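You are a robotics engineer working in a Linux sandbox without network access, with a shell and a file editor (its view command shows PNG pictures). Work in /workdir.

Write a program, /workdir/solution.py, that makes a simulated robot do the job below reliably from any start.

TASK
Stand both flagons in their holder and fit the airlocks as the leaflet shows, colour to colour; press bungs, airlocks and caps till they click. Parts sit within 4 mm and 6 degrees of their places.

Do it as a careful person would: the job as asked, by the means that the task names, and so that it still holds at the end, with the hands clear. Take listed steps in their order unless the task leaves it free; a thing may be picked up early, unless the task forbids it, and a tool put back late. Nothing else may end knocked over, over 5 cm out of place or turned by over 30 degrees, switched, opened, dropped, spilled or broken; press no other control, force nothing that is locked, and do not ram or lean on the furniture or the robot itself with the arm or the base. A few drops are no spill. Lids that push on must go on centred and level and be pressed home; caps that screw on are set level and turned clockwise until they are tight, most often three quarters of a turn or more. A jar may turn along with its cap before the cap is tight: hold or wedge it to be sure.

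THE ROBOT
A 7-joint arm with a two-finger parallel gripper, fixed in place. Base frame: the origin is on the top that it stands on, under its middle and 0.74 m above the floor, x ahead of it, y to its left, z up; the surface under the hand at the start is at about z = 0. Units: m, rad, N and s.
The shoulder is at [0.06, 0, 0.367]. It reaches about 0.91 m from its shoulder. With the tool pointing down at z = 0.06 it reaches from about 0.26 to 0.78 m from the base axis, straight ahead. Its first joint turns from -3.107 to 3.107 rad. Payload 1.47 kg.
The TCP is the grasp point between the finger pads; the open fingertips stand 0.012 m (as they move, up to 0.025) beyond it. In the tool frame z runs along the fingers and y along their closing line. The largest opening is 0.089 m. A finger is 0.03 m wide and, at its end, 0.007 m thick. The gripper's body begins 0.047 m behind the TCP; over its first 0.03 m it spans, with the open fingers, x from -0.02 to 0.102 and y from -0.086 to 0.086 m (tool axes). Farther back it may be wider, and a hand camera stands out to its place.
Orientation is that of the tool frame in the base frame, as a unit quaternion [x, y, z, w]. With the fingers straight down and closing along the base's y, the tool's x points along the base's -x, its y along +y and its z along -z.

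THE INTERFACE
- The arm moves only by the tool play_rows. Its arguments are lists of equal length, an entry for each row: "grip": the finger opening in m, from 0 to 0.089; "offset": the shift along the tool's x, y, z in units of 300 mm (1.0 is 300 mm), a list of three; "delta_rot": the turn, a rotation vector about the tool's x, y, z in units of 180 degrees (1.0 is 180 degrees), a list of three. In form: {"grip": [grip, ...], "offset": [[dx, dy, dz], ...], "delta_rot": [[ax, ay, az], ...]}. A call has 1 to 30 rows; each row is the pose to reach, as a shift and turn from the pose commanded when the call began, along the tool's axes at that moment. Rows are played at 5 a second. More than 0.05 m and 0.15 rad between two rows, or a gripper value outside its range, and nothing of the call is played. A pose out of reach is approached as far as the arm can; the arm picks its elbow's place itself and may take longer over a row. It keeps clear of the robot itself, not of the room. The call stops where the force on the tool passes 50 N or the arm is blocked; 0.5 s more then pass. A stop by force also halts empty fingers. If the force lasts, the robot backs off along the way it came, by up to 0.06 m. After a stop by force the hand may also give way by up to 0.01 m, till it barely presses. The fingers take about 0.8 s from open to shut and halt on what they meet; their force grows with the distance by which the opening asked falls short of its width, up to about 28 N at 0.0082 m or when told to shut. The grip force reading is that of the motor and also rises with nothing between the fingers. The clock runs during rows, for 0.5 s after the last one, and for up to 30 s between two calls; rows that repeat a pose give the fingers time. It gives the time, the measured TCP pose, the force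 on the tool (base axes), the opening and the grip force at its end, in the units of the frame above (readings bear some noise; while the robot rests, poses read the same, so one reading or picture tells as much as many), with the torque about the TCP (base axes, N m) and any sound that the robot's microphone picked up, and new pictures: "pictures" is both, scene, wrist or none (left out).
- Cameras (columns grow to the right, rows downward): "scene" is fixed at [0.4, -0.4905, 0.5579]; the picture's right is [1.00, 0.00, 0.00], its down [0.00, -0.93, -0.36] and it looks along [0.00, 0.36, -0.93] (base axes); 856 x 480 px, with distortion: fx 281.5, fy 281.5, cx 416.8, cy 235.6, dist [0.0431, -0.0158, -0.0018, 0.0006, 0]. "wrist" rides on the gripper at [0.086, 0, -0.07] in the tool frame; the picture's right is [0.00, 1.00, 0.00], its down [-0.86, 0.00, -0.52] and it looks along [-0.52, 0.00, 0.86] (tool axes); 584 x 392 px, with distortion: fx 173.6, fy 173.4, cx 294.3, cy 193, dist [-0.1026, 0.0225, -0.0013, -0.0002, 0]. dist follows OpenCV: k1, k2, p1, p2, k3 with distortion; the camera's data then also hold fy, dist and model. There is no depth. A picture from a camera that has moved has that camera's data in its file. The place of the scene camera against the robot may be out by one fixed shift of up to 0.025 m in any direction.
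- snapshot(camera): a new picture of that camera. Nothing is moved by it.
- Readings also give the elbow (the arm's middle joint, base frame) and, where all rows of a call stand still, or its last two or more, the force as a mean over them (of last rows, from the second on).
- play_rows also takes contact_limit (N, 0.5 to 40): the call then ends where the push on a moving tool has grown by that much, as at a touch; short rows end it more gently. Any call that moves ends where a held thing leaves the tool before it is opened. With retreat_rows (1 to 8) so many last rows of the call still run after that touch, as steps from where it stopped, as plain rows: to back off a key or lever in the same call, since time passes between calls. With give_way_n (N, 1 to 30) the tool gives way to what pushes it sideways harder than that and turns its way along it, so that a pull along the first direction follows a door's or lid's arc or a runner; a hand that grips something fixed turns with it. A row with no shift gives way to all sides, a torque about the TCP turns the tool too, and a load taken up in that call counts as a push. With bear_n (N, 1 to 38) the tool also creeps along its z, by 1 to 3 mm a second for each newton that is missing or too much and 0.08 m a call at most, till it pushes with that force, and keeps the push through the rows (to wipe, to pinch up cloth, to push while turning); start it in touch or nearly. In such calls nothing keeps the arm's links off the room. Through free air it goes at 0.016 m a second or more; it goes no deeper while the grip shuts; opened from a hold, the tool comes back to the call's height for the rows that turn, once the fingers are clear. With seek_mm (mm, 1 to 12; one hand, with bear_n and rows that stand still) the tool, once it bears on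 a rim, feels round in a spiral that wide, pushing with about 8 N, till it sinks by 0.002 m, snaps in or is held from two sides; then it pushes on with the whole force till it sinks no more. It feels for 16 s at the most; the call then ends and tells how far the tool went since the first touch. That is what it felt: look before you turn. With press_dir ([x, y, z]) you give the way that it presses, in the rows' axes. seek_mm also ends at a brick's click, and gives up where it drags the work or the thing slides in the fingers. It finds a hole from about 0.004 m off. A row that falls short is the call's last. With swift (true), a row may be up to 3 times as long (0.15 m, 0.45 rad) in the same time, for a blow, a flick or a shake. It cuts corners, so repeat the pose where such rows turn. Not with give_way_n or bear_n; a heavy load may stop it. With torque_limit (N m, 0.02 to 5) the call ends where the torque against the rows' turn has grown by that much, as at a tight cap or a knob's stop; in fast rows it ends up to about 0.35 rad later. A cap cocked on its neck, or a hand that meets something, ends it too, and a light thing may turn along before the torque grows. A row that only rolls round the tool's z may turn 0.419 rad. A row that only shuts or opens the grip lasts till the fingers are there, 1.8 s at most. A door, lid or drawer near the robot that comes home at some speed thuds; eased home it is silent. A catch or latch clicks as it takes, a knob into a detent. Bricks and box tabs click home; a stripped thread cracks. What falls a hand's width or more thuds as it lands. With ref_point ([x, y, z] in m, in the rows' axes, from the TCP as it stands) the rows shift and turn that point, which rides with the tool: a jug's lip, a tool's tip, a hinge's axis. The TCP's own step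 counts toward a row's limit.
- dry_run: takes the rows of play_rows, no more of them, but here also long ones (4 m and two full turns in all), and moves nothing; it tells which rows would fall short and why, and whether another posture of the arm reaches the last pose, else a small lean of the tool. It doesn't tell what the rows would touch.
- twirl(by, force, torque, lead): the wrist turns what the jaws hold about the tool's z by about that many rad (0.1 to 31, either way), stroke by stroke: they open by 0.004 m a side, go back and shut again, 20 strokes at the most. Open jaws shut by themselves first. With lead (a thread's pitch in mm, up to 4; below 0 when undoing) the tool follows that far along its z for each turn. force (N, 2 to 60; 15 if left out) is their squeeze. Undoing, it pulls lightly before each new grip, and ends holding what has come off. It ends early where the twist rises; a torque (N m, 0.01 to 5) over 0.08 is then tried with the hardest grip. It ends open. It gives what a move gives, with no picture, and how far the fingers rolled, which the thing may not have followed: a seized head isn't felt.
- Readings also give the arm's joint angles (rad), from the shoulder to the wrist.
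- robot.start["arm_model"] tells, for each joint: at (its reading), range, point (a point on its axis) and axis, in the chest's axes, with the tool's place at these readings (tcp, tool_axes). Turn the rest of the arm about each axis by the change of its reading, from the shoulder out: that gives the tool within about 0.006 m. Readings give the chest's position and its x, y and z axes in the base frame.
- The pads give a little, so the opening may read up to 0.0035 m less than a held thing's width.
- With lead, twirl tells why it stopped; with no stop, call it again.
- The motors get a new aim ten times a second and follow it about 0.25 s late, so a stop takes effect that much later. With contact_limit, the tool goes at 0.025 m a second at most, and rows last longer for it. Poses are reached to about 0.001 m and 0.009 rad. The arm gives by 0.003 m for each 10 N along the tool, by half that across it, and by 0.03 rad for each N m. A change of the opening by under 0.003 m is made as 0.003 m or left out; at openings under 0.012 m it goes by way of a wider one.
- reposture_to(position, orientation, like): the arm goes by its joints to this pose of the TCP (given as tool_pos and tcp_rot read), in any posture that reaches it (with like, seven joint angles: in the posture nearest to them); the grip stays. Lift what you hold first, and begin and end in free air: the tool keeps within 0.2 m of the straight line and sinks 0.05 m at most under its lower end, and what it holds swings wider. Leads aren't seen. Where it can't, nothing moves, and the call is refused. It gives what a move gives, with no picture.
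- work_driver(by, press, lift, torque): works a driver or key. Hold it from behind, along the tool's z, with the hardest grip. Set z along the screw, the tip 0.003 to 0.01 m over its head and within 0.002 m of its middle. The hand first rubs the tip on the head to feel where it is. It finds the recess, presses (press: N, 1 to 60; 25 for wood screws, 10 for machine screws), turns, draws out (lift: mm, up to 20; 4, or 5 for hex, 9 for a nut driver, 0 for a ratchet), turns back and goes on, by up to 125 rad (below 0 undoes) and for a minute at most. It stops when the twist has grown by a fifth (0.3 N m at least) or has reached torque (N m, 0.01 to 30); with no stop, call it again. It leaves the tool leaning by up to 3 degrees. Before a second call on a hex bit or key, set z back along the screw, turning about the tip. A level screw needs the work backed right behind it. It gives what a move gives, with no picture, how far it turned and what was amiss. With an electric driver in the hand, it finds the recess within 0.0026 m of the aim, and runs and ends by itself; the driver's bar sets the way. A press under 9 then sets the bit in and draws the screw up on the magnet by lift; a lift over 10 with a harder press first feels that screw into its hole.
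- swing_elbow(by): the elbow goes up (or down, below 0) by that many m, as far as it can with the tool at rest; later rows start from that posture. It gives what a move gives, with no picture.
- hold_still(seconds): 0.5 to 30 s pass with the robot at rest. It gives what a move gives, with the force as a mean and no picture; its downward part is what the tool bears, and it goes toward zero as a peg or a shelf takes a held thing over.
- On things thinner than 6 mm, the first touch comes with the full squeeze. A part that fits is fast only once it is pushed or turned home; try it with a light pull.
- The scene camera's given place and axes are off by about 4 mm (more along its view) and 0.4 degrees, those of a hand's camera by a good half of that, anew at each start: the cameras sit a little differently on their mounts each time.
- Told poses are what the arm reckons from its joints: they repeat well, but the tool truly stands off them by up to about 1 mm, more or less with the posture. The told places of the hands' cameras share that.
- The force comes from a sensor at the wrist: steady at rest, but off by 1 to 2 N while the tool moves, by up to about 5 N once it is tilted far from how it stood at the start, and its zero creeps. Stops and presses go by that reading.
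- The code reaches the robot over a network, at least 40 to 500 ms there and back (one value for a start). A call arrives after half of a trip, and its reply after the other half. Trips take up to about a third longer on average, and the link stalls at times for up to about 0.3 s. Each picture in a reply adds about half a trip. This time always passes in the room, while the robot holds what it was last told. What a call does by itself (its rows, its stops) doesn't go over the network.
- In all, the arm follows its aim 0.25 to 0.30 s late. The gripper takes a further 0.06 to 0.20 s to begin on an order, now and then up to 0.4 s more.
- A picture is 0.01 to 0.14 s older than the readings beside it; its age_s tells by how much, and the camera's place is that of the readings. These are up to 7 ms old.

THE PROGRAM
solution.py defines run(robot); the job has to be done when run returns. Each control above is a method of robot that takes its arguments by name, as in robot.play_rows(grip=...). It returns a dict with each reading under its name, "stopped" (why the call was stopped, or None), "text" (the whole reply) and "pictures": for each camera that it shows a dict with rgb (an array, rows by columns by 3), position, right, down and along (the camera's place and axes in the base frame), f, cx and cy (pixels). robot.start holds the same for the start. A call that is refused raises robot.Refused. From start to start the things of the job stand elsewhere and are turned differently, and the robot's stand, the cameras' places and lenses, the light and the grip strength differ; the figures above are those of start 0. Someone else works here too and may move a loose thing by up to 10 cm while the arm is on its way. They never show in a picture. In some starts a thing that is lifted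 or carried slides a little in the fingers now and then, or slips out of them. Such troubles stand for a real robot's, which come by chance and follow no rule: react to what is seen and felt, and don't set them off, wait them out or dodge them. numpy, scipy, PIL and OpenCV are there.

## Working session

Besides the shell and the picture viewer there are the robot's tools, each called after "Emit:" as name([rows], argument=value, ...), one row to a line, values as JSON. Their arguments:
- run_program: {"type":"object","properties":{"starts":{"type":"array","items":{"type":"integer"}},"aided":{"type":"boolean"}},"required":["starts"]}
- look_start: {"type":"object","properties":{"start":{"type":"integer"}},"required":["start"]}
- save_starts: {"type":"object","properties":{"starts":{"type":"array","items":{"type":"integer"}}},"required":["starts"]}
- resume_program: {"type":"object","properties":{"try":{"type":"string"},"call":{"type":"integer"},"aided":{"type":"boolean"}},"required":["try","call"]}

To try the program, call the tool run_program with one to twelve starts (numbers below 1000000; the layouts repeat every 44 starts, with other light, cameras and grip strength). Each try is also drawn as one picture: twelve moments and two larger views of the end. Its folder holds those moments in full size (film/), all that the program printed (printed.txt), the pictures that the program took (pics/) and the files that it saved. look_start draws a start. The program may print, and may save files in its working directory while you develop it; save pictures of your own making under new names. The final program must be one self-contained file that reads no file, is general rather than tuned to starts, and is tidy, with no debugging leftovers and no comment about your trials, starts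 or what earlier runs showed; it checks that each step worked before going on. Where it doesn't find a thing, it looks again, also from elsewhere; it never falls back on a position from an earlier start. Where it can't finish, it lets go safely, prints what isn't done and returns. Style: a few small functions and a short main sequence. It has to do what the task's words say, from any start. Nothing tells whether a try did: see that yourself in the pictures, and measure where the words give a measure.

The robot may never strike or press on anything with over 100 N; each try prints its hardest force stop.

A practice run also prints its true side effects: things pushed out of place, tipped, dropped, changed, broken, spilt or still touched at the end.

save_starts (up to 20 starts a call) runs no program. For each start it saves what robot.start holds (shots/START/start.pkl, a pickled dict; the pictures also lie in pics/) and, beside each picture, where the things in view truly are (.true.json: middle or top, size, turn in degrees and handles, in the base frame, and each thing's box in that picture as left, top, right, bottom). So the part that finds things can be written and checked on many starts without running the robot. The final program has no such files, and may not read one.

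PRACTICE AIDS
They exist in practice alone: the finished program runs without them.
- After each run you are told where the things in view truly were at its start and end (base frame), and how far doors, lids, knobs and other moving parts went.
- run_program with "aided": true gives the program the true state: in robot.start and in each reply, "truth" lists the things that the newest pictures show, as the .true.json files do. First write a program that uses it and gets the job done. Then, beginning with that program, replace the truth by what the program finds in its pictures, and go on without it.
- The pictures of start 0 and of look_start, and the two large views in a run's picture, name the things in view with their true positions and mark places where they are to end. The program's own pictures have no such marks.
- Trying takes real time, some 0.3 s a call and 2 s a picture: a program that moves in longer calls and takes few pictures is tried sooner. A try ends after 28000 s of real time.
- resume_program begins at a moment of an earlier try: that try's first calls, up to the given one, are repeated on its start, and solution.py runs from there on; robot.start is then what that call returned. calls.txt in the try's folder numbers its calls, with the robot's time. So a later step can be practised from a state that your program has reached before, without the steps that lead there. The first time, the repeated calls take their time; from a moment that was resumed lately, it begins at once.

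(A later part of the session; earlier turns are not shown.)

```bash
cd /workdir; ls runs/037_start70/; cat runs/037_start70/printed.txt | head -30; tail -8 runs/037_start70/calls.txt; wc -l src/*.py; free -m
```

```text
calls.txt
film
film.png
pics
printed.txt
solution.py
19 31.6 s reposture_to
20 33.3 s reposture_to
21 34.1 s play_rows
22 35.6 s reposture_to
23 37.2 s reposture_to
24 38.0 s play_rows
25 40.2 s reposture_to
26 41.1 s play_rows
   176 src/a_shapes.py
   190 src/b_vision.py
   111 src/c_fit.py
   104 src/d_arm.py
    67 src/dev.py
   158 src/e_cell.py
    45 src/exp1.py
    18 src/exp2.py
    13 src/exp3.py
    17 src/exp9.py
   203 src/f_find.py
   303 src/g_hand.py
    89 src/z_main.py
  1494 total
               total        used        free      shared  buff/cache   available
Mem:            3984         348        3242          13         622        3635
Swap:              0           0           0
```

```bash
cd /workdir; cat src/a_shapes.py src/b_vision.py
```

```text
"""Stand two flagons in their holder, then fit each with its bung, airlock, bell and cap."""
from contextlib import suppress
from copy import copy
from dataclasses import dataclass, replace
from functools import cache
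from itertools import pairwise, product

import cv2
import numpy as np
from scipy.ndimage import distance_transform_edt, gaussian_filter1d
from scipy.optimize import least_squares
from scipy.sparse.csgraph import dijkstra
from scipy.spatial import KDTree
from scipy.spatial.transform import Rotation

MM = 0.001
UP = np.array([0.0, 0.0, 1.0])
COLOURS = ("yellow", "red")

# Every part is round. A band is: from height, to height, outer radius at those two, inner radius (mm), material.
BANDS = {
    "ring": [(0, 18.5, 45, 45, 37.5, "tint")],
    "tower": [(0, 110, 44, 44, 0, "clear"), (110, 215, 30, 30, 0, "clear")],
    "flagon": [(0, 85, 36, 36, 33, "clear"), (85, 105, 36, 19.5, 15.5, "clear"), (4, 78, 31.5, 31.5, 0, "brew"),
               (110, 120, 20.1, 20.1, 15.5, "tint"), (120, 135, 19.5, 19.5, 15.5, "glass")],
    "bung": [(0, 14, 13.2, 13.2, 5, "tint"), (14, 27, 18.6, 18.6, 5, "tint"), (1, 26, 5, 5, 0, "dark")],
    "airlock": [(0, 20, 4.5, 4.5, 0, "white"), (20, 31, 7, 7, 0, "tinge"), (31, 36, 17, 17, 0, "tinge"),
                (36, 74, 17, 17, 14, "white")],
    "bell": [(0, 28, 11, 11, 9, "white"), (28, 30.2, 11, 11, 0, "white")],
    "cap": [(0, 8, 20.6, 20.6, 17.5, "tint"), (8, 11, 20.6, 20.6, 0, "tint")],
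}
BANDS["neck"] = BANDS["flagon"][3:]
# A point on each part's axis that shows one material from every side: its height (mm) and that material.
HEART = {"ring": (16, "tint"), "flagon": (45, "brew"), "bung": (20, "tint"), "airlock": (55, "white"),
         "bell": (16, "white"), "cap": (6, "tint"), "tower": (100, "clear"), "neck": (115, "tint")}
BOARD, RING_SPACING = 0.012, 0.124


class Trouble(Exception):
    """A step did not work."""


# ---------------------------------------------------------------- geometry

def unit(vectors):
    return vectors / (np.linalg.norm(vectors, axis=-1, keepdims=True) + 1e-12)


def turn(vectors):
    return Rotation.from_rotvec(vectors).as_matrix()


def heading(angles):
    return np.stack([np.cos(angles), np.sin(angles), np.zeros_like(angles)], -1)


def around(count):
    return heading(np.arange(count) * 2 * np.pi / count)


def swing(source, target):
    """The smallest turn that takes one direction onto another."""
    normal = np.cross(source, target)
    angle = np.arctan2(np.linalg.norm(normal, axis=-1), np.sum(source * target, -1))
    return turn(unit(normal) * angle[..., None])


def basis(axis, toward=(0.8, 0.5, 0.33)):
    """Rows: two directions across the axis, the first on the given side, and the axis."""
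    side = unit(np.cross(axis, toward))
    return np.stack([np.cross(side, axis), side, axis], -2)


def joined(pairs):
    return [np.concatenate(items) for items in zip(*pairs)]


def outside(excess):
    """Signed distance from a shape, given by how far a point exceeds each of its bounds."""
    return np.linalg.norm(np.maximum(excess, 0), axis=-1) + np.minimum(excess.max(-1), 0)


def band_distances(bands, points):
    low, high, below, above, bore = np.array([band[:5] for band in bands]).T * MM
    radius, height = np.hypot(points[..., :1], points[..., 1:2]), points[..., 2:]
    wall = below + (above - below) * np.clip((height - low) / (high - low), 0, 1)
    return outside(np.stack([np.maximum(radius - wall, np.where(bore > 0, bore - radius, -1)),
                             np.maximum(low - height, height - high)], -1))


def opaque(kind):
    return [band for band in BANDS[kind] if band[5] != "clear"]


@dataclass(eq=False)
class Part:
    kind: str
    colour: str
    foot: np.ndarray = None
    axis: np.ndarray = None

    def __str__(self):
        return f"{self.colour} {self.kind}"

    def at(self, height):
        return self.foot + self.axis * height

    length = property(lambda self: max(band[1] for band in BANDS[self.kind]) * MM)
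    heart = property(lambda self: self.at(HEART[self.kind][0] * MM))
    top = property(lambda self: self.at(self.length))
    stands = property(lambda self: bool(self.axis[2] > 0.8))
    lies = property(lambda self: bool(abs(self.axis[2]) <= 0.8))

    def reversed(self):
        return replace(self, foot=self.top, axis=-self.axis)

    def distance(self, points):
        return band_distances(BANDS[self.kind], (points - self.foot) @ basis(self.axis).T).min(-1)

    def hoops(self):
        """Points round both ends of each band."""
        return [self.foot + np.vstack([around(16) * below + UP * low, around(16) * above + UP * high])
                @ basis(self.axis) * MM for low, high, below, above, *_ in BANDS[self.kind]]

    def moved(self, position, rotation):
        return replace(self, foot=position + rotation @ self.foot, axis=rotation @ self.axis)


@dataclass(eq=False)
class Box:
    centre: np.ndarray
    rotation: np.ndarray
    half: tuple

    def distance(self, points):
        return outside(abs((points - self.centre) @ self.rotation) - self.half)


@dataclass(eq=False)
class Post:
    place: np.ndarray
    radius: float

    def distance(self, points):
        return np.linalg.norm(points[..., :2] - self.place, axis=-1) - self.radius


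class Clutter:
    """Low things of unknown shape, which cover these spots of the table."""

    def __init__(self, spots):
        self.tree = KDTree(spots[:, :2])

    def distance(self, points):
        return outside(np.stack([self.tree.query(points[..., :2])[0] - 0.004, points[..., 2] - 0.018], -1))


def fingertip(gap):
    """How far the fingertips stand beyond the TCP at this opening."""
    return np.sqrt(0.055 ** 2 - (gap / 2 - 0.009) ** 2) - 0.030


def lattice(low, high, step):
    lines = [np.linspace(a, b, int(np.ceil(abs(b - a) / step)) + 1) for a, b in zip(low, high)]
    return np.stack(np.meshgrid(*lines), -1).reshape(-1, 3)


def finger_blocks(gap):
    """Points of the tips, pads and links of both fingers, in the tool frame."""
    tip, face = fingertip(gap), gap / 2
    blocks = [lattice((-0.015, face, tip - 0.018), (0.015, face + 0.008, tip), 0.01),
              lattice((-0.015, face, tip - 0.042), (0.015, face + 0.016, tip - 0.018), 0.016),
              lattice((-0.018, face, -0.06), (0.018, face + 0.04, tip - 0.045), 0.02)]
    return [block * (1, side, 1) for block in blocks for side in (1, -1)]


# ---------------------------------------------------------------- seeing

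def ramp(values, start, end):
    return np.clip((values - start) / (end - start), 0, 1)


def hues(rgb):
    """Redness, yellowness and brightness, as logarithms."""
    red, green, blue = np.moveaxis(np.log(cv2.GaussianBlur(rgb.astype(np.float32), (0, 0), 0.5) + 4), -1, 0)
    return np.stack([red - green, green - blue, (red + green + blue) / 3], -1)


def table_hue(picture):
    values = hues(picture["rgb"]).reshape(-1, 3)
    return np.median(values[((values > (0.05, 0.08, 3.3)) & (values < (0.35, 0.35, 5.2))).all(1)], 0)


class View:
    """A picture, its camera, and a map for each material, judged against the colour of the table."""

    def __init__(self, picture, table, mount):
        self.picture, self.mount = picture, mount
        self.rgb = picture["rgb"].astype(np.float32)
        self.shown = np.pad(np.ones(np.subtract(self.rgb.shape[:2], 8), np.uint8), 4)
        redness, yellowness, light = np.moveaxis(hues(picture["rgb"]) - table, -1, 0)
        warmth, not_green = redness - yellowness, ramp(redness, -0.35, -0.2)
        red, yellow = ramp(warmth, 0.18, 0.34), ramp(warmth, -0.18, -0.36) * not_green
        glass = ramp(redness, -0.05, -0.11) * ramp(light, -0.6, -0.3) * ramp(warmth, -0.36, -0.18)
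        brown = ramp(redness, 0.07, 0.15) * (1 - red) * (1 - yellow)
        self.maps = dict(red=red, yellow=yellow, glass=glass, brown=brown, white=glass * ramp(light, -0.2, 0.2),
                         light=light,
                         dark=ramp(light - cv2.blur(cv2.dilate(light, np.ones((9, 9))), (5, 5)), -0.2, -0.6),
                         wood=ramp(yellowness, 0.05, 0.12) * (1 - yellow),
                         reddish=ramp(warmth, 0.07, 0.22), yellowish=ramp(warmth, -0.1, -0.25) * not_green)

    def camera(self):
        """The camera's place and axes, corrected for how it sits on its mount."""
        axes = np.column_stack([self.picture[name] for name in ("right", "down", "along")])
        return self.picture["position"] + axes @ self.mount[:3], axes @ turn(self.mount[3:])

    def pixels(self, points):
        (eye, axes), lens = self.camera(), self.picture
        x, y, z = np.moveaxis((points - eye) @ axes, -1, 0)
        z = np.maximum(z, 0.4 * np.hypot(x, y) + 1e-6)
        x, y = x / z, y / z
        (k1, k2, p1, p2, k3), r = lens["dist"], x * x + y * y
        gain = 1 + r * (k1 + r * (k2 + r * k3))
        return np.stack([lens["cx"] + lens["f"] * (x * gain + 2 * p1 * x * y + p2 * (r + 2 * x * x)),
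                         lens["cy"] + lens["fy"] * (y * gain + 2 * p2 * x * y + p1 * (r + 2 * y * y))], -1)

    def without(self, blocks):
        """The same view with whatever these blocks of points cover left out."""
        view = copy(self)
        view.shown = self.shown.copy()
        for block in blocks:
            hull = cv2.convexHull(self.pixels(block).round().astype(np.int32))
            cv2.fillConvexPoly(view.shown, hull, 0)
            cv2.polylines(view.shown, [hull], True, 0, 5)
        return view

    def read(self, material, points):
        """How much the material shows at these points, and whether they are in sight."""
        height, width = self.shown.shape
        u, v = np.moveaxis(np.clip(self.pixels(points) + 0.5, 0, (width - 1, height - 1)).astype(int), -1, 0)
        return self.maps[material][v, u], self.shown[v, u]


def shade(material, colour):
    shades = {"tint": ("yellow", "red"), "tinge": ("yellowish", "reddish"), "brew": ("yellow", "brown")}
    return shades[material][COLOURS.index(colour)] if material in shades else material


def agreement(views, probes):
    """Score from 0 to 1 for each guess. probes(view) yields: material, if it should show, points, their weight."""
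    total = count = 0
    for view in views:
        eye, rows = view.camera()[0], []
        for material, wanted, points, weight in probes(view):
            value, seen = view.read(material, points)
            seen = seen * (weight / np.linalg.norm(points[:, 0] - eye, axis=-1))[:, None]
            rows.append(((seen * (value if wanted else 1 - value)).mean(1), seen.mean(1)))
        total, count = total + np.array(rows)[:, 0], count + np.array(rows)[:, 1]
    return np.exp(np.log((total + 0.05) / (count + 0.2)).mean(0))


def showing(views, material, points):
    return agreement(views, lambda view: [(material, True, points[:, None], 1)])


def best_pose(views, probes, spots, angles):
    """Score, spot and turn with which the probes (material, if it should show, points) fit the pictures best."""
    best = 0, None, None
    for rotation in turn(np.outer(angles, UP)) if len(spots) else ():
        scores = agreement(views, lambda view: [(material, wanted, spots[:, None] + points @ rotation.T, 1)
                                                for material, wanted, points in probes])
        if scores.max() > best[0]:
            best = scores.max(), spots[scores.argmax()], rotation
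    return best


@cache
def stencil(kind, samples=24):
    """For each material: points seen on it and just beside it, from every ten degrees off the axis."""
    bands = opaque(kind)
    length, radius = max(band[1] for band in bands), max(band[2] for band in bands)
    half = np.hypot(length / 2, radius) + 8
    line, step = np.linspace(-half, half, 56, retstep=True)
    groups = {(band[5], wanted): (np.zeros((19, samples, 3)), np.zeros(19))
              for band in bands for wanted in (True, False) if wanted or band[5] not in ("dark", "glass")}
    for index, angle in enumerate(np.radians(np.arange(0, 181, 10))):
        cube = (np.stack(np.meshgrid(line, line, -line, indexing="ij"), -1) @ turn([0, -angle, 0]) + UP * length / 2) * MM
        inside = band_distances(bands, cube) <= 0
        gap, nearest = distance_transform_edt(~inside.any((2, 3)), step, return_indices=True)
        depth = inside.any(3).argmax(2)[tuple(nearest)]
        rows, columns = np.indices(depth.shape)
        names = np.array([band[5] for band in bands])[inside[rows, columns, depth].argmax(2)][tuple(nearest)]
        for (material, wanted), (points, weight) in groups.items():
            region = (names == material) & ((gap == 0) if wanted else (gap > 2) & (gap < 4 + 1.5 * step))
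            found = cube[rows, columns, depth][region]
            if len(found) > 3:
                points[index], weight[index] = found[np.linspace(0, len(found) - 1, samples).astype(int)], 1
    return groups


def match(views, part, feet, axes, every=1):
    """How well each of these poses of the part agrees with the colours in the pictures."""
    def probes(view):
        toward = unit(view.camera()[0] - feet - axes * HEART[part.kind][0] * MM)
        index = np.round(np.degrees(np.arccos(np.clip((toward * axes).sum(1), -1, 1))) / 10).astype(int)
        frames = basis(axes, toward)
        for (material, wanted), (points, weight) in stencil(part.kind).items():
            yield (shade(material, part.colour), wanted, feet[:, None] + points[index, every // 2::every] @ frames,
                   weight[index])
    return agreement(views, probes)


def likeness(views, part):
    return match(views, part, part.foot[None], part.axis[None])[0]


def steepest(views, part):
    return max(views, key=lambda view: unit(view.camera()[0] - part.top) @ part.axis)


def lightness(view, part, height, radii):
    """Lightness on these circles round the part's axis, in a row for each spoke."""
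    return view.read("light", part.at(height) + around(24)[:, None] @ basis(part.axis) * np.reshape(radii, (-1, 1)))[0]


def hollowness(views, part):
    """How much a rim stands out round a darker middle at the top of a bell or cap. Middling if the top isn't seen."""
    view, radius = steepest(views, part), BANDS[part.kind][0][2] * MM
    if unit(view.camera()[0] - part.top) @ part.axis < 0.3:
        return 0.15
    rim = lightness(view, part, part.length, np.linspace(radius - 0.003, radius, 7)).max(1)
    return np.percentile(rim, 25) - lightness(view, part, part.length, radius / 2).mean()


def resting(kind, axis):
    """Height of the part's foot over whatever it rests on."""
    sine = np.sqrt(np.maximum(1 - axis[..., 2] ** 2, 0))
    return np.max([radius * sine - height * axis[..., 2] for low, high, below, above, *_ in BANDS[kind]
                   for height, radius in ((low, below), (high, above))], 0) * MM


def candidates(views, part, spots, stances, count=5):
    """The best separate poses of the part, with its heart over these spots, in these stances (axis, floor)."""
    height, material = HEART[part.kind]
    radius, least = {"ring": (0.041, 0.5), "flagon": (0.03, 0.2)}.get(part.kind, (0, 0.5))
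    core = around(6 if radius else 1) * radius

    @cache
    def seeds(level):
        hearts = spots * (1, 1, 0) + UP * level
        score = agreement(views, lambda view: [(shade(material, part.colour), True, hearts[:, None] + core, 1)])
        return hearts[score > least]

    feet = [seeds(round(floor + resting(part.kind, axis) + axis[2] * height * MM, 3)) - axis * height * MM
            for axis, floor in stances]
    axes = np.repeat([axis for axis, _ in stances], [len(group) for group in feet], 0)
    feet, found = np.vstack(feet), []
    likely = np.argsort(-match(views, part, feet, axes, every=6))[:1000]
    feet, axes = feet[likely], axes[likely]
    scores = match(views, part, feet, axes)
    while len(found) < count and scores.max(initial=0) > 0.3:
        found.append(replace(part, foot=feet[scores.argmax()], axis=axes[scores.argmax()]))
        scores[(np.linalg.norm(feet + axes * height * MM - found[-1].heart, axis=1) < 0.025)] = 0
    return found
```

```bash
cd /workdir; cat src/c_fit.py src/d_arm.py
```

```text
def outline(part, eye):
    """The part's edges that show from the eye: points counted from its foot, directions, the band on each side."""
    bands, frame = opaque(part.kind), basis(part.axis, eye - part.foot)
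    local, length = frame @ (eye - part.foot), max(band[1] for band in bands)
    walls = [band for band in bands if band[5] != "dark"]
    corners = [(band[2], height, band[5]) for band in walls for height in band[:2]]
    circles = {corner[:2] for corner in corners if corners.count(corner) == 1}
    circles |= {(band[4], height) for band in walls for height in band[:2] if band[4] and height in (0, length)}
    pieces = []
    for radius, height in sorted(circles):
        spokes = around(int(12 + 1.2 * radius))
        pieces.append(np.c_[(spokes * radius + UP * height) * MM, np.cross(UP, spokes)])
    for (low, high, radius, *_), side in product(walls, (1, -1)):
        if radius * MM < local[0]:
            spoke = heading(side * np.arccos(radius * MM / local[0]))
            pieces += [np.r_[(spoke * radius + UP * height) * MM, UP][None] for height in np.arange(low + 1, high, 2.5)]
    points, tangents = np.hsplit(np.vstack(pieces), 2)
    rays, depths = unit(points - local), np.arange(-70, 70, 1.5)[:, None] * MM
    free = band_distances(bands, points[:, None] + rays[:, None] * depths[:46]).min((1, 2)) > -0.3 * MM
    points, tangents, rays = points[free], tangents[free], rays[free]
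    beside = points[:, None] + unit(np.cross(rays, tangents))[:, None] * [[-MM], [MM]]
    hits = (band_distances(bands, beside[:, :, None] + rays[:, None, None] * depths) < 0.4 * MM).reshape(len(rays), 2, -1)
    return points @ frame, tangents @ frame, np.where(hits.any(2), hits.argmax(2) % len(bands), -1)


def nearest_edges(view, part, points, tangents, sides, reach):
    """For each point: the pixel of a fitting edge near it, the direction across that edge, and how clear it is."""
    pixels = view.pixels(points)
    along = unit(view.pixels(points + 0.1 * MM * tangents) - pixels)
    across, steps = along[:, ::-1] * (-1, 1), np.arange(-reach - 2, reach + 2.1, 0.25)
    lines = pixels[:, None] + across[:, None] * steps[:, None]

    def sample(image, shift=0.0):
        return cv2.remap(image, (lines + shift * along[:, None]).astype(np.float32), None, cv2.INTER_CUBIC)

    shown = np.clip([sample(view.maps[shade(band[5], part.colour)]) for band in opaque(part.kind)], 0, 1)
    shown = shown[np.where(sides < 0, sides[:, ::-1], sides), np.arange(len(points))[:, None]]
    shown = np.where(sides[..., None] < 0, 1 - shown, shown)
    fitting = 0.15 + shown[:, 0, :-14] * shown[:, 1, 14:]
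    colours = sample(view.rgb, -0.7) + sample(view.rgb) + sample(view.rgb, 0.7)
    slope = np.linalg.norm(gaussian_filter1d(colours, 2.5, axis=1, order=1), axis=2)
    before, here, after = slope[:, 6:-8], slope[:, 7:-7], slope[:, 8:-6]
    steps = steps[7:-7] + np.clip(0.125 * (before - after) / np.minimum(before - 2 * here + after, -1e-9), -0.2, 0.2)
    strength = ((here >= before) & (here > after)) * fitting * here ** 2 / (here ** 2 + 60)
    best = np.arange(len(points)), (strength * here ** 0.5 * np.exp(-(steps / reach) ** 2)).argmax(1)
    return pixels + across * steps[best][:, None], across, strength[best]


def align(views, parts, leeway, calibrate=False):
    """Shift and tilt the parts till their outlines lie on edges in the pictures; returns the share that does.

    leeway tells how far heart and axis may plausibly go along the base's axes."""
    firsts, mount = [replace(part) for part in parts], views[0].mount
    scale = np.r_[np.tile(leeway, len(parts)), [0.006] * 3 * calibrate, [0.01] * 3 * calibrate]
    changes = np.zeros(len(scale))

    def misfits(changes):
        steps = (changes * scale).reshape(-1, 2, 3)
        if calibrate:
            mount[:] = steps[-1].ravel()
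        for part, first, (shift, lean) in zip(parts, firsts, steps):
            part.axis = unit(first.axis + lean)
            part.foot = part.foot + first.heart + shift - part.heart
        return [((view.pixels(part.foot + points @ swing(axis, part.axis).T) - pixels) * across).sum(1)
                for view, part, axis, points, pixels, across, _ in marks]

    def costs(changes):
        return np.concatenate([changes] + [misfit / np.hypot(1, misfit * 2 / reach) * mark[-1] * 0.5
                                           for misfit, mark in zip(misfits(changes), marks)])

    for reach in (6, 4, 2.5, 1.5):
        marks = []
        for view, part in product(views, parts):
            points, tangents, sides = outline(part, view.camera()[0])
            seen = view.read("dark", part.foot + points)[1] > 0
            if seen.sum() > 10:
                marks.append((view, part, part.axis, points[seen], *nearest_edges(
                    view, part, part.foot + points[seen], tangents[seen], sides[seen], reach)))
        if not marks:
            return 0.0
        changes = least_squares(costs, changes, ftol=1e-3, max_nfev=10).x
        left = misfits(changes)
    return np.mean(np.concatenate([(abs(misfit) < 0.7) * mark[-1] for misfit, mark in zip(left, marks)]))


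def polish(views, part, leeway):
    """Try poses round the part's present one, and keep the one that fits the colours best."""
    noise = np.random.default_rng(0).normal(size=(5, 120, 2, 3)) * np.reshape(leeway, (2, 3))
    noise[:, 0] = 0
    for steps, size in zip(noise, (1, 0.7, 0.45, 0.25, 0.12)):
        axes = unit(part.axis + size * steps[:, 1])
        feet = part.heart + size * steps[:, 0] - axes * HEART[part.kind][0] * MM
        best = match(views, part, feet, axes).argmax()
        part.foot, part.axis = feet[best], axes[best]


FIXED = 1e-5
STANDING = (0.006, 0.006, FIXED, FIXED, FIXED, FIXED)
LYING = (0.006, 0.006, FIXED, 0.15, 0.15, FIXED)
FREE = (0.006, 0.006, 0.004, 0.15, 0.15, 0.15)
SURE = {"flagon": 0.08, "bung": 0.25, "airlock": 0.18, "bell": 0.32, "cap": 0.28}


def refine(views, part, leeway=None, roam=True):
    """Bring the part's pose into line with the pictures, and tell how well they show it there: over 1 is enough."""
    leeway = leeway or (STANDING if abs(part.axis[2]) > 0.9999 else FREE)
    if roam:
        polish(views, part, leeway)
    return align(views, [part], leeway) * likeness(views, part) / SURE[part.kind]


# ---------------------------------------------------------------- the arm

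WIDE, EMPTY = 0.089, 0.008
CAMERA, SIGHT = np.array([0.086, 0, -0.07]), unit(np.array([-0.36, 0, 0.93]))
HAND = np.vstack([lattice((-0.02, -0.05, -0.07), (0.035, 0.05, -0.052), 0.025),
                  lattice((-0.06, -0.05, -0.15), (0.04, 0.05, -0.08), 0.035),
                  lattice((0.05, -0.012, -0.12), (0.097, 0.012, -0.066), 0.025)])
# For each joint: about how far the hand goes for a turn of one radian, and the most that it turns in one move.
LEVERS, STRIDES = np.array([0.5, 0.5, 0.3, 0.4, 0.25, 0.25, 0.1]), np.array([0.7, 0.5, 0.6, 0.6, 0.7, 0.6, 1.4])


def tool_frames(pointing, closing):
    return np.stack([np.cross(closing, pointing), closing, pointing], -1)


def away(rotations):
    """The steepest way up that keeps a thing between the fingers."""
    closing = rotations[..., 1]
    return unit(UP - closing * closing[..., 2:])


class Arm:
    """The robot's calls, its last readings and its kinematics."""

    def __init__(self, robot):
        self.robot, self.reply, self.opening, self.clicked = robot, robot.start, WIDE, False
        self.model = {name: np.array(value) for name, value in robot.start["arm_model"].items()}
        self.low, self.high = self.model["range"].T.copy()
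        self.low[3] = 0.6

    position = property(lambda self: np.array(self.reply["tool_pos"]))
    rotation = property(lambda self: Rotation.from_quat(self.reply["tcp_rot"]).as_matrix())
    joints = property(lambda self: np.array(self.reply["joint angles"]))
    gap = property(lambda self: self.reply["finger_gap"])
    force = property(lambda self: np.array(self.reply["ft_force"]))

    def call(self, control, **arguments):
        self.reply = control(**arguments)
        self.clicked |= any("heard" in line and "snap" in line for line in self.reply["text"].splitlines())
        return self.reply["stopped"]

    def shift(self, way, step=0.02, rotation=np.eye(3), **options):
        """Move straight by this way, and turn by this rotation, both in base axes. Returns why it stopped."""
        offset, twist = way @ self.rotation, Rotation.from_matrix(rotation).as_rotvec() @ self.rotation
        rows = int(np.clip(np.ceil(max(np.linalg.norm(offset) / step, np.linalg.norm(twist) / 0.08)), 1, 30))
        shares = np.arange(1, rows + 1)[:, None] / rows
        return self.call(self.robot.play_rows, grip=[self.opening] * rows, offset=(shares * offset / 0.3).tolist(),
                         delta_rot=(shares * twist / np.pi).tolist(), **options)

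    def stay(self, rows=1, **options):
        still = [[0, 0, 0]] * rows
        return self.call(self.robot.play_rows, grip=[self.opening] * rows, offset=still, delta_rot=still, **options)

    def grip(self, opening):
        self.opening = float(np.clip(opening, 0, WIDE))
        self.stay(2)

    def reposture(self, joints):
        """Go to these joint angles, and tell if the robot was willing to."""
        position, rotation = (item[0] for item in self.forward(joints[None])[:2])
        try:
            stopped = self.call(self.robot.reposture_to, position=position.tolist(), like=joints.tolist(),
                                orientation=Rotation.from_matrix(rotation).as_quat().tolist())
        except self.robot.Refused:
            return False
        if stopped:
            raise Trouble(f"the arm was stopped on its way ({stopped})")
        return True

    def forward(self, joints):
        """For each set of joint angles: the tool's position and rotation, and each joint's place and axis."""
        rotation = np.tile(np.eye(3), (len(joints), 1, 1))
        origin, places, axes = np.array(self.robot.start["chest position"]), [], []
        for angle, point, axis in zip((joints - self.model["at"]).T, self.model["point"], self.model["axis"]):
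            places.append(origin + rotation @ point)
            axes.append(rotation @ axis)
            rotation = rotation @ turn(np.outer(angle, axis))
            origin = places[-1] - rotation @ point
        return (origin + rotation @ self.model["tcp"], rotation @ self.model["tool_axes"].T,
                np.stack(places, 1), np.stack(axes, 1))

    def inverse(self, positions, rotations, joints=None):
        """Joint angles for these poses, with the elbow up unless others are given to start from.

        Also returns how far the joints are from their limits, which is negative where a pose can't be taken."""
        if joints is None:
            wrists = positions - 0.2 * rotations[:, :, 2] - self.model["point"][0]
            joints = np.tile([0, 0.2, 0, 1.6, 0, 1.35, 0], (len(positions), 1))
            joints[:, 0] = np.arctan2(wrists[:, 1], wrists[:, 0])
            rest = self.forward(joints)[1].transpose(0, 2, 1) @ rotations
            joints[:, 6] = np.arctan2(rest[:, 1, 0] - rest[:, 0, 1], rest[:, 0, 0] + rest[:, 1, 1])
        for _ in range(25):
            reached, turned, places, axes = self.forward(joints)
            miss = np.c_[positions - reached, 0.3 * Rotation.from_matrix(rotations @ turned.transpose(0, 2, 1)).as_rotvec()]
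            effect = np.concatenate([np.cross(axes, reached[:, None] - places), 0.3 * axes], 2)
            effect[:, 2] = 0
            step = (effect @ np.linalg.solve(effect.transpose(0, 2, 1) @ effect + 1e-4 * np.eye(6), miss[..., None]))[..., 0]
            joints = joints + step * np.minimum(1, 0.4 / (abs(step).max(1, keepdims=True) + 1e-9))
            joints[:, 6] = (joints[:, 6] + np.pi) % (2 * np.pi) - np.pi
            joints[:, :6] = np.clip(joints[:, :6], self.low[:6], self.high[:6])
        slack = np.minimum(joints - self.low, self.high - joints).min(1) - 0.1
        return joints, np.where(np.linalg.norm(miss, axis=1) < 0.001, slack, -1)
```

```bash
cd /workdir; cat src/e_cell.py src/f_find.py
```

```text
# ---------------------------------------------------------------- the workplace

STAND = [Box(np.array([-0.0075, 0.055, 0.08]), np.eye(3), (0.15, 0.18, 0.022)),
         Box(np.array([0.0, 0.0, 0.03]), np.eye(3), (0.13, 0.11, 0.03)), Post(np.array([-0.11, 0.18]), 0.033)]
COLUMN = Box(np.array([0.06, 0.0, 0.25]), np.eye(3), (0.07, 0.07, 0.2))
# Height of each part's foot when it is home, and of the mouth that it has to enter. In the leaflet's order.
SEAT = {"flagon": BOARD, "bung": 0.133, "airlock": 0.140, "bell": 0.180, "cap": 0.206}
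MOUTH = {"flagon": 0.031, "bung": 0.147, "airlock": 0.160, "bell": 0.214, "cap": 0.214}


class Cell:
    """What is known of the things on the table, and moves that keep clear of them."""

    def __init__(self, robot):
        self.arm, self.mount = Arm(robot), np.zeros(6)
        self.table = table_hue(robot.start["pictures"]["wrist"])
        self.parts = [Part(kind, colour) for kind in SEAT for colour in COLOURS]
        self.rings, self.furniture, self.done = {}, {}, []
        self.centre = self.frame = self.target = self.held = None
        self.luck, self.setbacks = np.random.default_rng(0), 0

    def spots(self, along, back, step):
        """A grid on the table between bounds counted from the holder: towards the red ring, and towards the leaflet."""
        return self.centre + lattice(*np.c_[np.transpose([along, back]), (0, 0)], step) @ self.frame.T

    def others(self, part):
        return [other for other in self.parts if other is not part and other.foot is not None]

    def things(self, part):
        """All that is in the way of the part."""
        return [*STAND, *self.furniture.values(), *self.rings.values(), *self.others(part)]

    def stack(self, colour):
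        return [self.rings[colour]] + [part for part in self.done if part.colour == colour]

    def base(self, part):
        """What the part goes into, of what has been put together so far."""
        return [below for below in self.stack(part.colour) if below.kind not in ("bell", part.kind)][-1]

    def seat(self, part):
        """The part where it belongs."""
        return replace(part, foot=self.base(part).top * (1, 1, 0) + UP * SEAT[part.kind], axis=UP)

    def seated(self, part):
        return part.foot is not None and part.axis[2] > 0.994 and np.linalg.norm(part.foot - self.seat(part).foot) < 0.005

    def look(self):
        arm = self.arm
        arm.stay(pictures="wrist")
        picture = dict(arm.reply["pictures"]["wrist"], position=arm.position + arm.rotation @ CAMERA)
        view = View(picture, self.table, self.mount)
        view.shown[int(view.picture["cy"]) + 100:] = 0
        return view.without([arm.position + block @ arm.rotation.T for block in finger_blocks(arm.gap)])

    def clearance(self, joints, gaps, load=None, ignore=(), extra=(), skim=False):
        """For each posture: the least room left round the arm, the hand and a load given in the tool frame.

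        With skim, the fingers and the load only have to stay above the table."""
        position, rotation, places, _ = self.arm.forward(joints)
        near = np.vstack([block for gap in gaps for block in finger_blocks(gap)] + (load.hoops() if load else []))
        flange, shares = position - 0.2 * rotation[:, :, 2], np.linspace(0, 1, 5)[:, None]
        links = [first[:, None] + shares * (second - first)[:, None]
                 for first, second in ((flange, places[:, 6]), (places[:, 6], places[:, 4]), (places[:, 4], places[:, 3]))]
        points = np.concatenate([position[:, None] + np.vstack([near, HAND]) @ rotation.transpose(0, 2, 1), *links], 1)
        girth = np.tile(np.r_[np.zeros(len(near)), np.full(len(HAND), 0.012), np.full(15, 0.07)], (len(joints), 1))
        room = points[..., 2] - girth
        if skim:
            room[:, :len(near)] = np.sign(room[:, :len(near)] - 0.0005)
        for thing in [*self.things(None), *extra]:
            if thing not in ignore:
                close = np.linalg.norm(points - thing.heart, axis=2) < 0.15 + girth if isinstance(thing, Part) else ...
                room[close] = np.minimum(room[close], thing.distance(points[close]) - girth[close])
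        return np.minimum(room.min(1), (COLUMN.distance(points) - girth)[:, :-10].min(1))

    def rate(self, positions, rotations, gaps, heights=(0,), **options):
        """A cost for each pose and those at these heights over it, which grows near obstacles and the joints' limits.

        Returns the joint angles at the last height, and the costs."""
        arm, worst = self.arm, np.zeros(len(positions))
        for height in heights:
            joints, slack = arm.inverse(positions + away(rotations) * height, rotations)
            room, alive = np.zeros(len(joints)), (slack > 0) & np.isfinite(worst)
            if alive.any():
                room[alive] = self.clearance(joints[alive], gaps, skim=True, **options)
            cost = 12 * ramp(room, 0.025, 0) ** 3 + 4 * ramp(slack, 0.6, -0.1) ** 2
            worst = np.maximum(worst, np.where(room > 0.001, cost, np.inf))
        return joints, worst + 0.2 * abs(joints - arm.joints).max(1) + 0.8 * self.setbacks * self.luck.random(len(worst))

    def waypoints(self, goal):
        """The present posture, the goal, and clear ones to pass through: over those two, or high with the hand down."""
        arm, ends = self.arm, np.array([self.arm.joints, goal])
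        end, rise, out = (np.array(values) for values in zip(*product((0, 1), (0.05, 0.12, 0.2, 0.3), (0, 0.08, -0.08))))
        positions, rotations = arm.forward(ends[end])[:2]
        raised, slack = arm.inverse(positions + np.outer(rise, UP) + unit(positions * (1, 1, 0)) * out[:, None],
                                    rotations, ends[end])
        high = [(first, 0.2, 0, elbow, 0, np.pi - 0.2 - elbow, last)
                for first, elbow, last in product(np.linspace(*ends[:, 0], 3), (1.8, 1.3), ends[:, 6])]
        between = np.vstack([raised[slack > 0], high])
        return np.vstack([ends, between[self.clearance(between, [arm.gap], self.held) > 0.015]])

    def risk(self, first, second):
        """A cost for going straight between two postures, which grows near obstacles and where a flagon is tilted."""
        span = np.linalg.norm((second - first) * LEVERS)
        travelled = np.linspace(0, span, int(span / 0.012) + 3)
        line = first + np.outer(travelled / (span + 1e-9), second - first)
        room, ups = self.clearance(line, [self.arm.gap], self.held), self.arm.forward(line)[1][:, 2]
        if room.min() < min(0.004, room[0], room[-1]) - 0.002 or ups[:, 2].max() > max(0.1, *ups[[0, -1], 2]) + 0.05:
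            return np.inf
        wanted = np.minimum(np.minimum(room[0] + 0.2 * travelled, room[-1] + 0.2 * (span - travelled)), 0.03)
        tilts = np.arccos(np.clip(ups @ self.held.axis, -1, 1)) if self.held and self.held.kind == "flagon" else np.zeros(2)
        excess = np.maximum([(wanted - room).max(), 0.03 - room[-1], tilts.max() - tilts[[0, -1]].max() - 0.15], 0)
        return excess @ (80, 10, 4)

    def route(self, goal):
        """Postures on the cheapest way from here to the goal, in short steps, or none if there is no way."""
        nodes, checked = self.waypoints(goal), set()
        costs = np.linalg.norm((nodes[:, None] - nodes) * LEVERS, axis=2) + 0.1
        while True:
            following, path = dijkstra(costs, indices=1, return_predecessors=True)[1], [0]
            while path[-1] not in (1, -9999):
                path.append(following[path[-1]])
            if path[-1] != 1:
                return []
            if checked >= set(pairwise(path)):
                break
            for first, second in set(pairwise(path)) - checked:
                costs[second, first] += self.risk(nodes[first], nodes[second])
                checked.add((first, second))
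        return [step for first, second in pairwise(nodes[path])
                for step in np.linspace(first, second, int(np.max(abs(second - first) / STRIDES)) + 2)[1:]]

    def travel(self, joints, cost):
        """Go to the cheapest of these postures that the arm can get to, and tell which one that is."""
        for index in np.argsort(cost)[:min(6, np.isfinite(cost).sum())]:
            if (way := self.route(joints[index])) and all(self.arm.reposture(step) for step in way):
                return index
        raise Trouble("there is no clear way for the arm")

    def look_at(self, target, distance, side, lean=0.0):
        """Take a picture of the target, from about this distance and this side, and with about this lean of the hand."""
        sides, leans, stretches = (np.array(values) for values in zip(*product(
            around(16), (0, 0.3, -0.25, 0.6), (1, 1.3))))
        across = np.cross(-UP, sides)
        rotations = tool_frames(np.tile(-UP, (len(sides), 1)), across) @ turn(np.outer(-leans, (0, 1, 0)))
        positions = target - rotations @ CAMERA - rotations @ SIGHT * distance * stretches[:, None]
        joints, cost = self.rate(positions, rotations, [self.arm.gap], load=self.held)
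        self.travel(joints, cost + 2 * (1 - sides @ side) + (2 + 8 * lean) * abs(leans - lean) + 4 * (stretches - 1))
        return self.look()

    def set_holder(self, yellow, red):
        self.rings = {"yellow": yellow, "red": red}
        self.centre, along = (yellow.foot + red.foot) / 2 * (1, 1, 0), unit(red.foot - yellow.foot)
        self.frame = np.column_stack([along, np.cross(UP, along), UP])
        self.furniture.update(board=Box(self.centre, self.frame, (0.122, 0.05, BOARD)),
                              wall=Box(self.centre + 0.94 * self.frame[:, 1], self.frame, (2, 0.5, 2)),
                              leaflet=leaflet_box(self.centre + 0.19 * self.frame[:, 1], self.frame, 0.9))


# ---------------------------------------------------------------- finding things

LEANING = turn([-0.45, 0, 0])


def leaflet_box(foot, rotation, half_width):
    return Box(foot + rotation @ LEANING @ (0, 0.05, 0.1), rotation @ LEANING, (half_width, 0.05, 0.205))


def ring_pair(view):
    """The yellow and the red ring, if the picture shows them at the right distance from each other."""
    spots = lattice((-0.4, -0.8, 0), (0.9, 0.8, 0), 0.005)
    found = [candidates([view], Part("ring", colour), spots, [(UP, BOARD)]) for colour in COLOURS]
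    pairs = [(min(likeness([view], ring) for ring in pair), pair) for pair in product(*found)
             if abs(np.linalg.norm(pair[0].foot - pair[1].foot) - RING_SPACING) < 0.012]
    score, pair = max(pairs, key=lambda entry: entry[0], default=(0, None))
    return pair if score > 0.62 else None


def find_holder(cell):
    """Rise clear of everything and find the holder: if need be from higher up, turned round, or with the fixed camera."""
    arm, fixed = cell.arm, cell.arm.robot.start["pictures"]["scene"]
    for height, twist in ((0.38, 0), (0.48, 0), (0.56, 1.5), (0.56, 1.5)):
        arm.shift(UP * max(height - arm.position[2], 0), 0.04, turn(UP * twist * np.sign(arm.joints[6])))
        if pair := ring_pair(cell.look()) or height > 0.4 and ring_pair(View(fixed, table_hue(fixed), np.zeros(6))):
            return cell.set_holder(*pair)
    raise Trouble("the holder is not in sight")


def look_round(cell, sights):
    """Pictures from as many of these sights (target, distance, side) as the arm can get to."""
    views = []
    for sight in sights:
        with suppress(Trouble):
            views.append(cell.look_at(*sight))
    if len(views) < 2:
        raise Trouble("the arm cannot look round")
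    return views


def overview(cell):
    along, back = cell.frame.T[:2]
    return look_round(cell, [(cell.centre + along * shift, distance, side) for shift, distance, side in (
        (0.22, 0.4, back), (0.22, 0.36, -back), (0, 0.3, -back), (-0.22, 0.36, -back),
        (0, 0.36, -along), (-0.22, 0.4, back), (0, 0.3, back), (0, 0.36, along))])


def calibrate(cell, views):
    """Find how the camera sits on its mount, and just where the rings are."""
    rings = list(cell.rings.values())
    for ring in rings:
        polish(views, ring, STANDING)
    if align(views, rings, STANDING, calibrate=True) < 0.3:
        raise Trouble("the rings do not show clearly")
    cell.set_holder(*rings)


def find_leaflets(cell, views):
    """Put the leaflets that are seen in the place of the wide margin kept from them so far."""
    def border(margin):
        return np.vstack([lattice((-0.2, 0, margin), (0.2, 0, margin), 0.04),
                          lattice((margin - 0.21, 0, 0.02), (0.21 - margin, 0, 0.14), 1)]) @ LEANING.T

    spots = cell.spots((-0.85, 0.5), (0.12, 0.34), 0.005)
    spots = spots[showing(views, "white", spots + 0.008 * UP) - showing(views, "white", spots - 0.012 * UP) > 0.4]
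    angles = np.arctan2(cell.frame[1, 0], cell.frame[0, 0]) + np.linspace(-0.24, 0.24, 17)
    for name in ("leaflet", "next leaflet"):
        score, foot, rotation = best_pose(views, [("white", True, border(0.007)), ("white", False, border(-0.007))],
                                          spots, angles)
        if score > 0.7:
            cell.furniture[name] = leaflet_box(foot, rotation, 0.215)
            spots = spots[np.linalg.norm(spots - foot, axis=1) > 0.42]


def find_clutter(cell, views):
    """Note the wooden block, and whatever else lies pale on the table and is no part."""
    spots = cell.spots((-0.6, 0.5), (-0.3, 0.25), 0.005)
    holes = np.array([[-0.038, 0, 0], [0.038, 0, 0]])
    top = lattice((-0.058, -0.016, 0), (0.058, 0.016, 0), 0.04)
    tops = spots[showing(views, "wood", spots + 0.034 * UP) > 0.35] + 0.034 * UP
    score, middle, rotation = best_pose(views, [("dark", True, holes), ("wood", True, top),
                                                ("wood", False, top * (1.4, 2.2, 1))], tops, np.arange(0, np.pi, 0.04))
    if score > 0.6:
        cell.furniture["block"] = Box(middle * (1, 1, 0), rotation, (0.066, 0.023, 0.034))
    pale = spots[showing(views, "white", spots + 0.012 * UP) > 0.5] + 0.012 * UP
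    for part in cell.others(None):
        pale = pale[part.distance(pale) > 0.018]
    cell.furniture["clutter"] = Clutter(pale)


def stances(kind):
    """Groups of ways in which such a part may rest, each as axis and floor. The usual ones come first."""
    lying = [(axis, floor) for axis in around(16) for floor in (0, 0.014, 0.03)]
    if kind == "airlock":
        return [lying + [(UP, 0.013)], [(UP, 0), (-UP, 0), (-UP, BOARD)]]
    on_end = [[(axis, floor) for floor in (0, BOARD, 0.034)] for axis in (UP, -UP)]
    askew = [(unit(side + UP * slope), 0) for side in around(12) for slope in {"bung": [0.46], "cap": [2.5]}.get(kind, [])]
    return [[(UP, 0)], lying, *on_end] + [askew] * bool(askew)


def locate(cell, part, views, spots, thorough=False):
    """Set the part's pose to the best one that the pictures show over these spots, and tell if there is one."""
    others, best = cell.others(part), 1
    views = [view.without([np.vstack(other.hoops()) for other in others]) for view in views]

    def vacant(guess):
        return all(np.linalg.norm(other.heart - guess.heart) > 0.02 and other.distance(guess.heart) > 0.004
                   for other in others) and all(ring.distance(guess.heart) > 0.002 for ring in cell.rings.values())

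    for rank, group in enumerate(stances(part.kind)):
        for count, guess in enumerate(filter(vacant, candidates(views, part, spots, group, 10))):
            if count > 2 and best > 1:
                break
            score = refine(views, guess) * (0.9 if rank else 1)
            if score > best and vacant(guess):
                best, part.foot = score, guess.foot
                part.axis = guess.axis if abs(guess.axis[2]) < 0.995 else UP * np.sign(guess.axis[2])
        if best > 1 and not thorough:
            break
    return best > 1


def take_stock(cell, views):
    """Find the loose parts that aren't where they were, the big ones first."""
    loose = sorted(set(cell.parts) - set(cell.done), key=lambda part: (-len(BANDS[part.kind]), part.kind, part.colour))
    for part in loose:
        if part.foot is not None and likeness(views, part) < 0.6:
            part.foot = None
    for part in loose:
        if part.foot is None:
            locate(cell, part, views, cell.spots((-0.7, 0.55), (-0.36, 0.4), 0.006), thorough=cell.setbacks > 0)


def survey(cell):
    find_holder(cell)
    views = overview(cell)
    calibrate(cell, views)
    find_leaflets(cell, views)
    take_stock(cell, views)
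    find_clutter(cell, views)


def shows_seated(cell, part, views):
    """Tell if the pictures show the part on its seat, and note just where."""
    seen = replace(cell.seat(part), kind="neck" if part.kind == "flagon" else part.kind)
    if part.kind == "bell":
        view = steepest(views, seen)
        cup_rim = np.median(lightness(view, seen, 0.034, 0.0155))
        shows = np.percentile(lightness(view, seen, seen.length, (0.0035, 0.0065)), 20) > cup_rim - 0.03
    else:
        shows = align(views, [seen], STANDING) > 0.25
    part.foot, part.axis = seen.foot, UP
    return shows and cell.seated(part)


def find_on_stack(cell, part):
    """Look whether the part sits on its stack, if only askew."""
    seat = cell.seat(part)
    views = look_round(cell, [(seat.heart, 0.17 + seat.length, side) for side in around(3)])
    if part.kind in ("flagon", "bell") and shows_seated(cell, part, views):
        return True
    guesses = [replace(seat, foot=seat.at(rise)) for rise in (0, 0.006, 0.012)]
    scores = [refine(views, guess, FREE, roam=False) for guess in guesses]
    part.foot, part.axis = guesses[np.argmax(scores)].foot, guesses[np.argmax(scores)].axis
    return shows_seated(cell, part, views) if cell.seated(part) else max(scores) > 1


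def examine(cell, part, views):
    """Settle from close by how a small part rests and which end is which. Tells if it shows there at all."""
    if part.kind in ("flagon", "airlock"):
        return True
    spots = part.heart + lattice((-0.03, -0.03, 0), (0.03, 0.03, 0), 0.003)
    sides = unit(part.axis * (1, 1, 0)) * [[1], [-1]] if part.lies else around(3)
    try:
        close = look_round(cell, [(part.heart, 0.14 + part.length, side, 0.6) for side in sides])
    except Trouble:
        return True
    found = locate(cell, part, views + close, spots, thorough=True)
    if part.kind in ("bell", "cap") and hollowness(close, part) > hollowness(close, part.reversed()):
        part.foot, part.axis = part.top, -part.axis
    return found


def search(cell, part):
    """Look for the part on its stack or round where it was last, then, or after many setbacks, all over the table."""
    views, last = [], None if part.foot is None else part.heart
    due = part is cell.parts[len(cell.done)]
    if due and (last is None or np.linalg.norm(last - cell.seat(part).heart) < 0.1) and find_on_stack(cell, part):
        return
    part.foot = None
    if last is not None and cell.setbacks not in (3, 6):
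        views = look_round(cell, [(last * (1, 1, 0), 0.3, side) for side in around(3)])
        spots = last + lattice((-0.18, -0.18, 0), (0.18, 0.18, 0), 0.005)
        if locate(cell, part, views, spots, thorough=True) and examine(cell, part, views):
            return
    part.foot = None
    views += overview(cell)
    take_stock(cell, views)
    if part.foot is None:
        raise Trouble(f"the {part} is not in sight")
    examine(cell, part, views)
```

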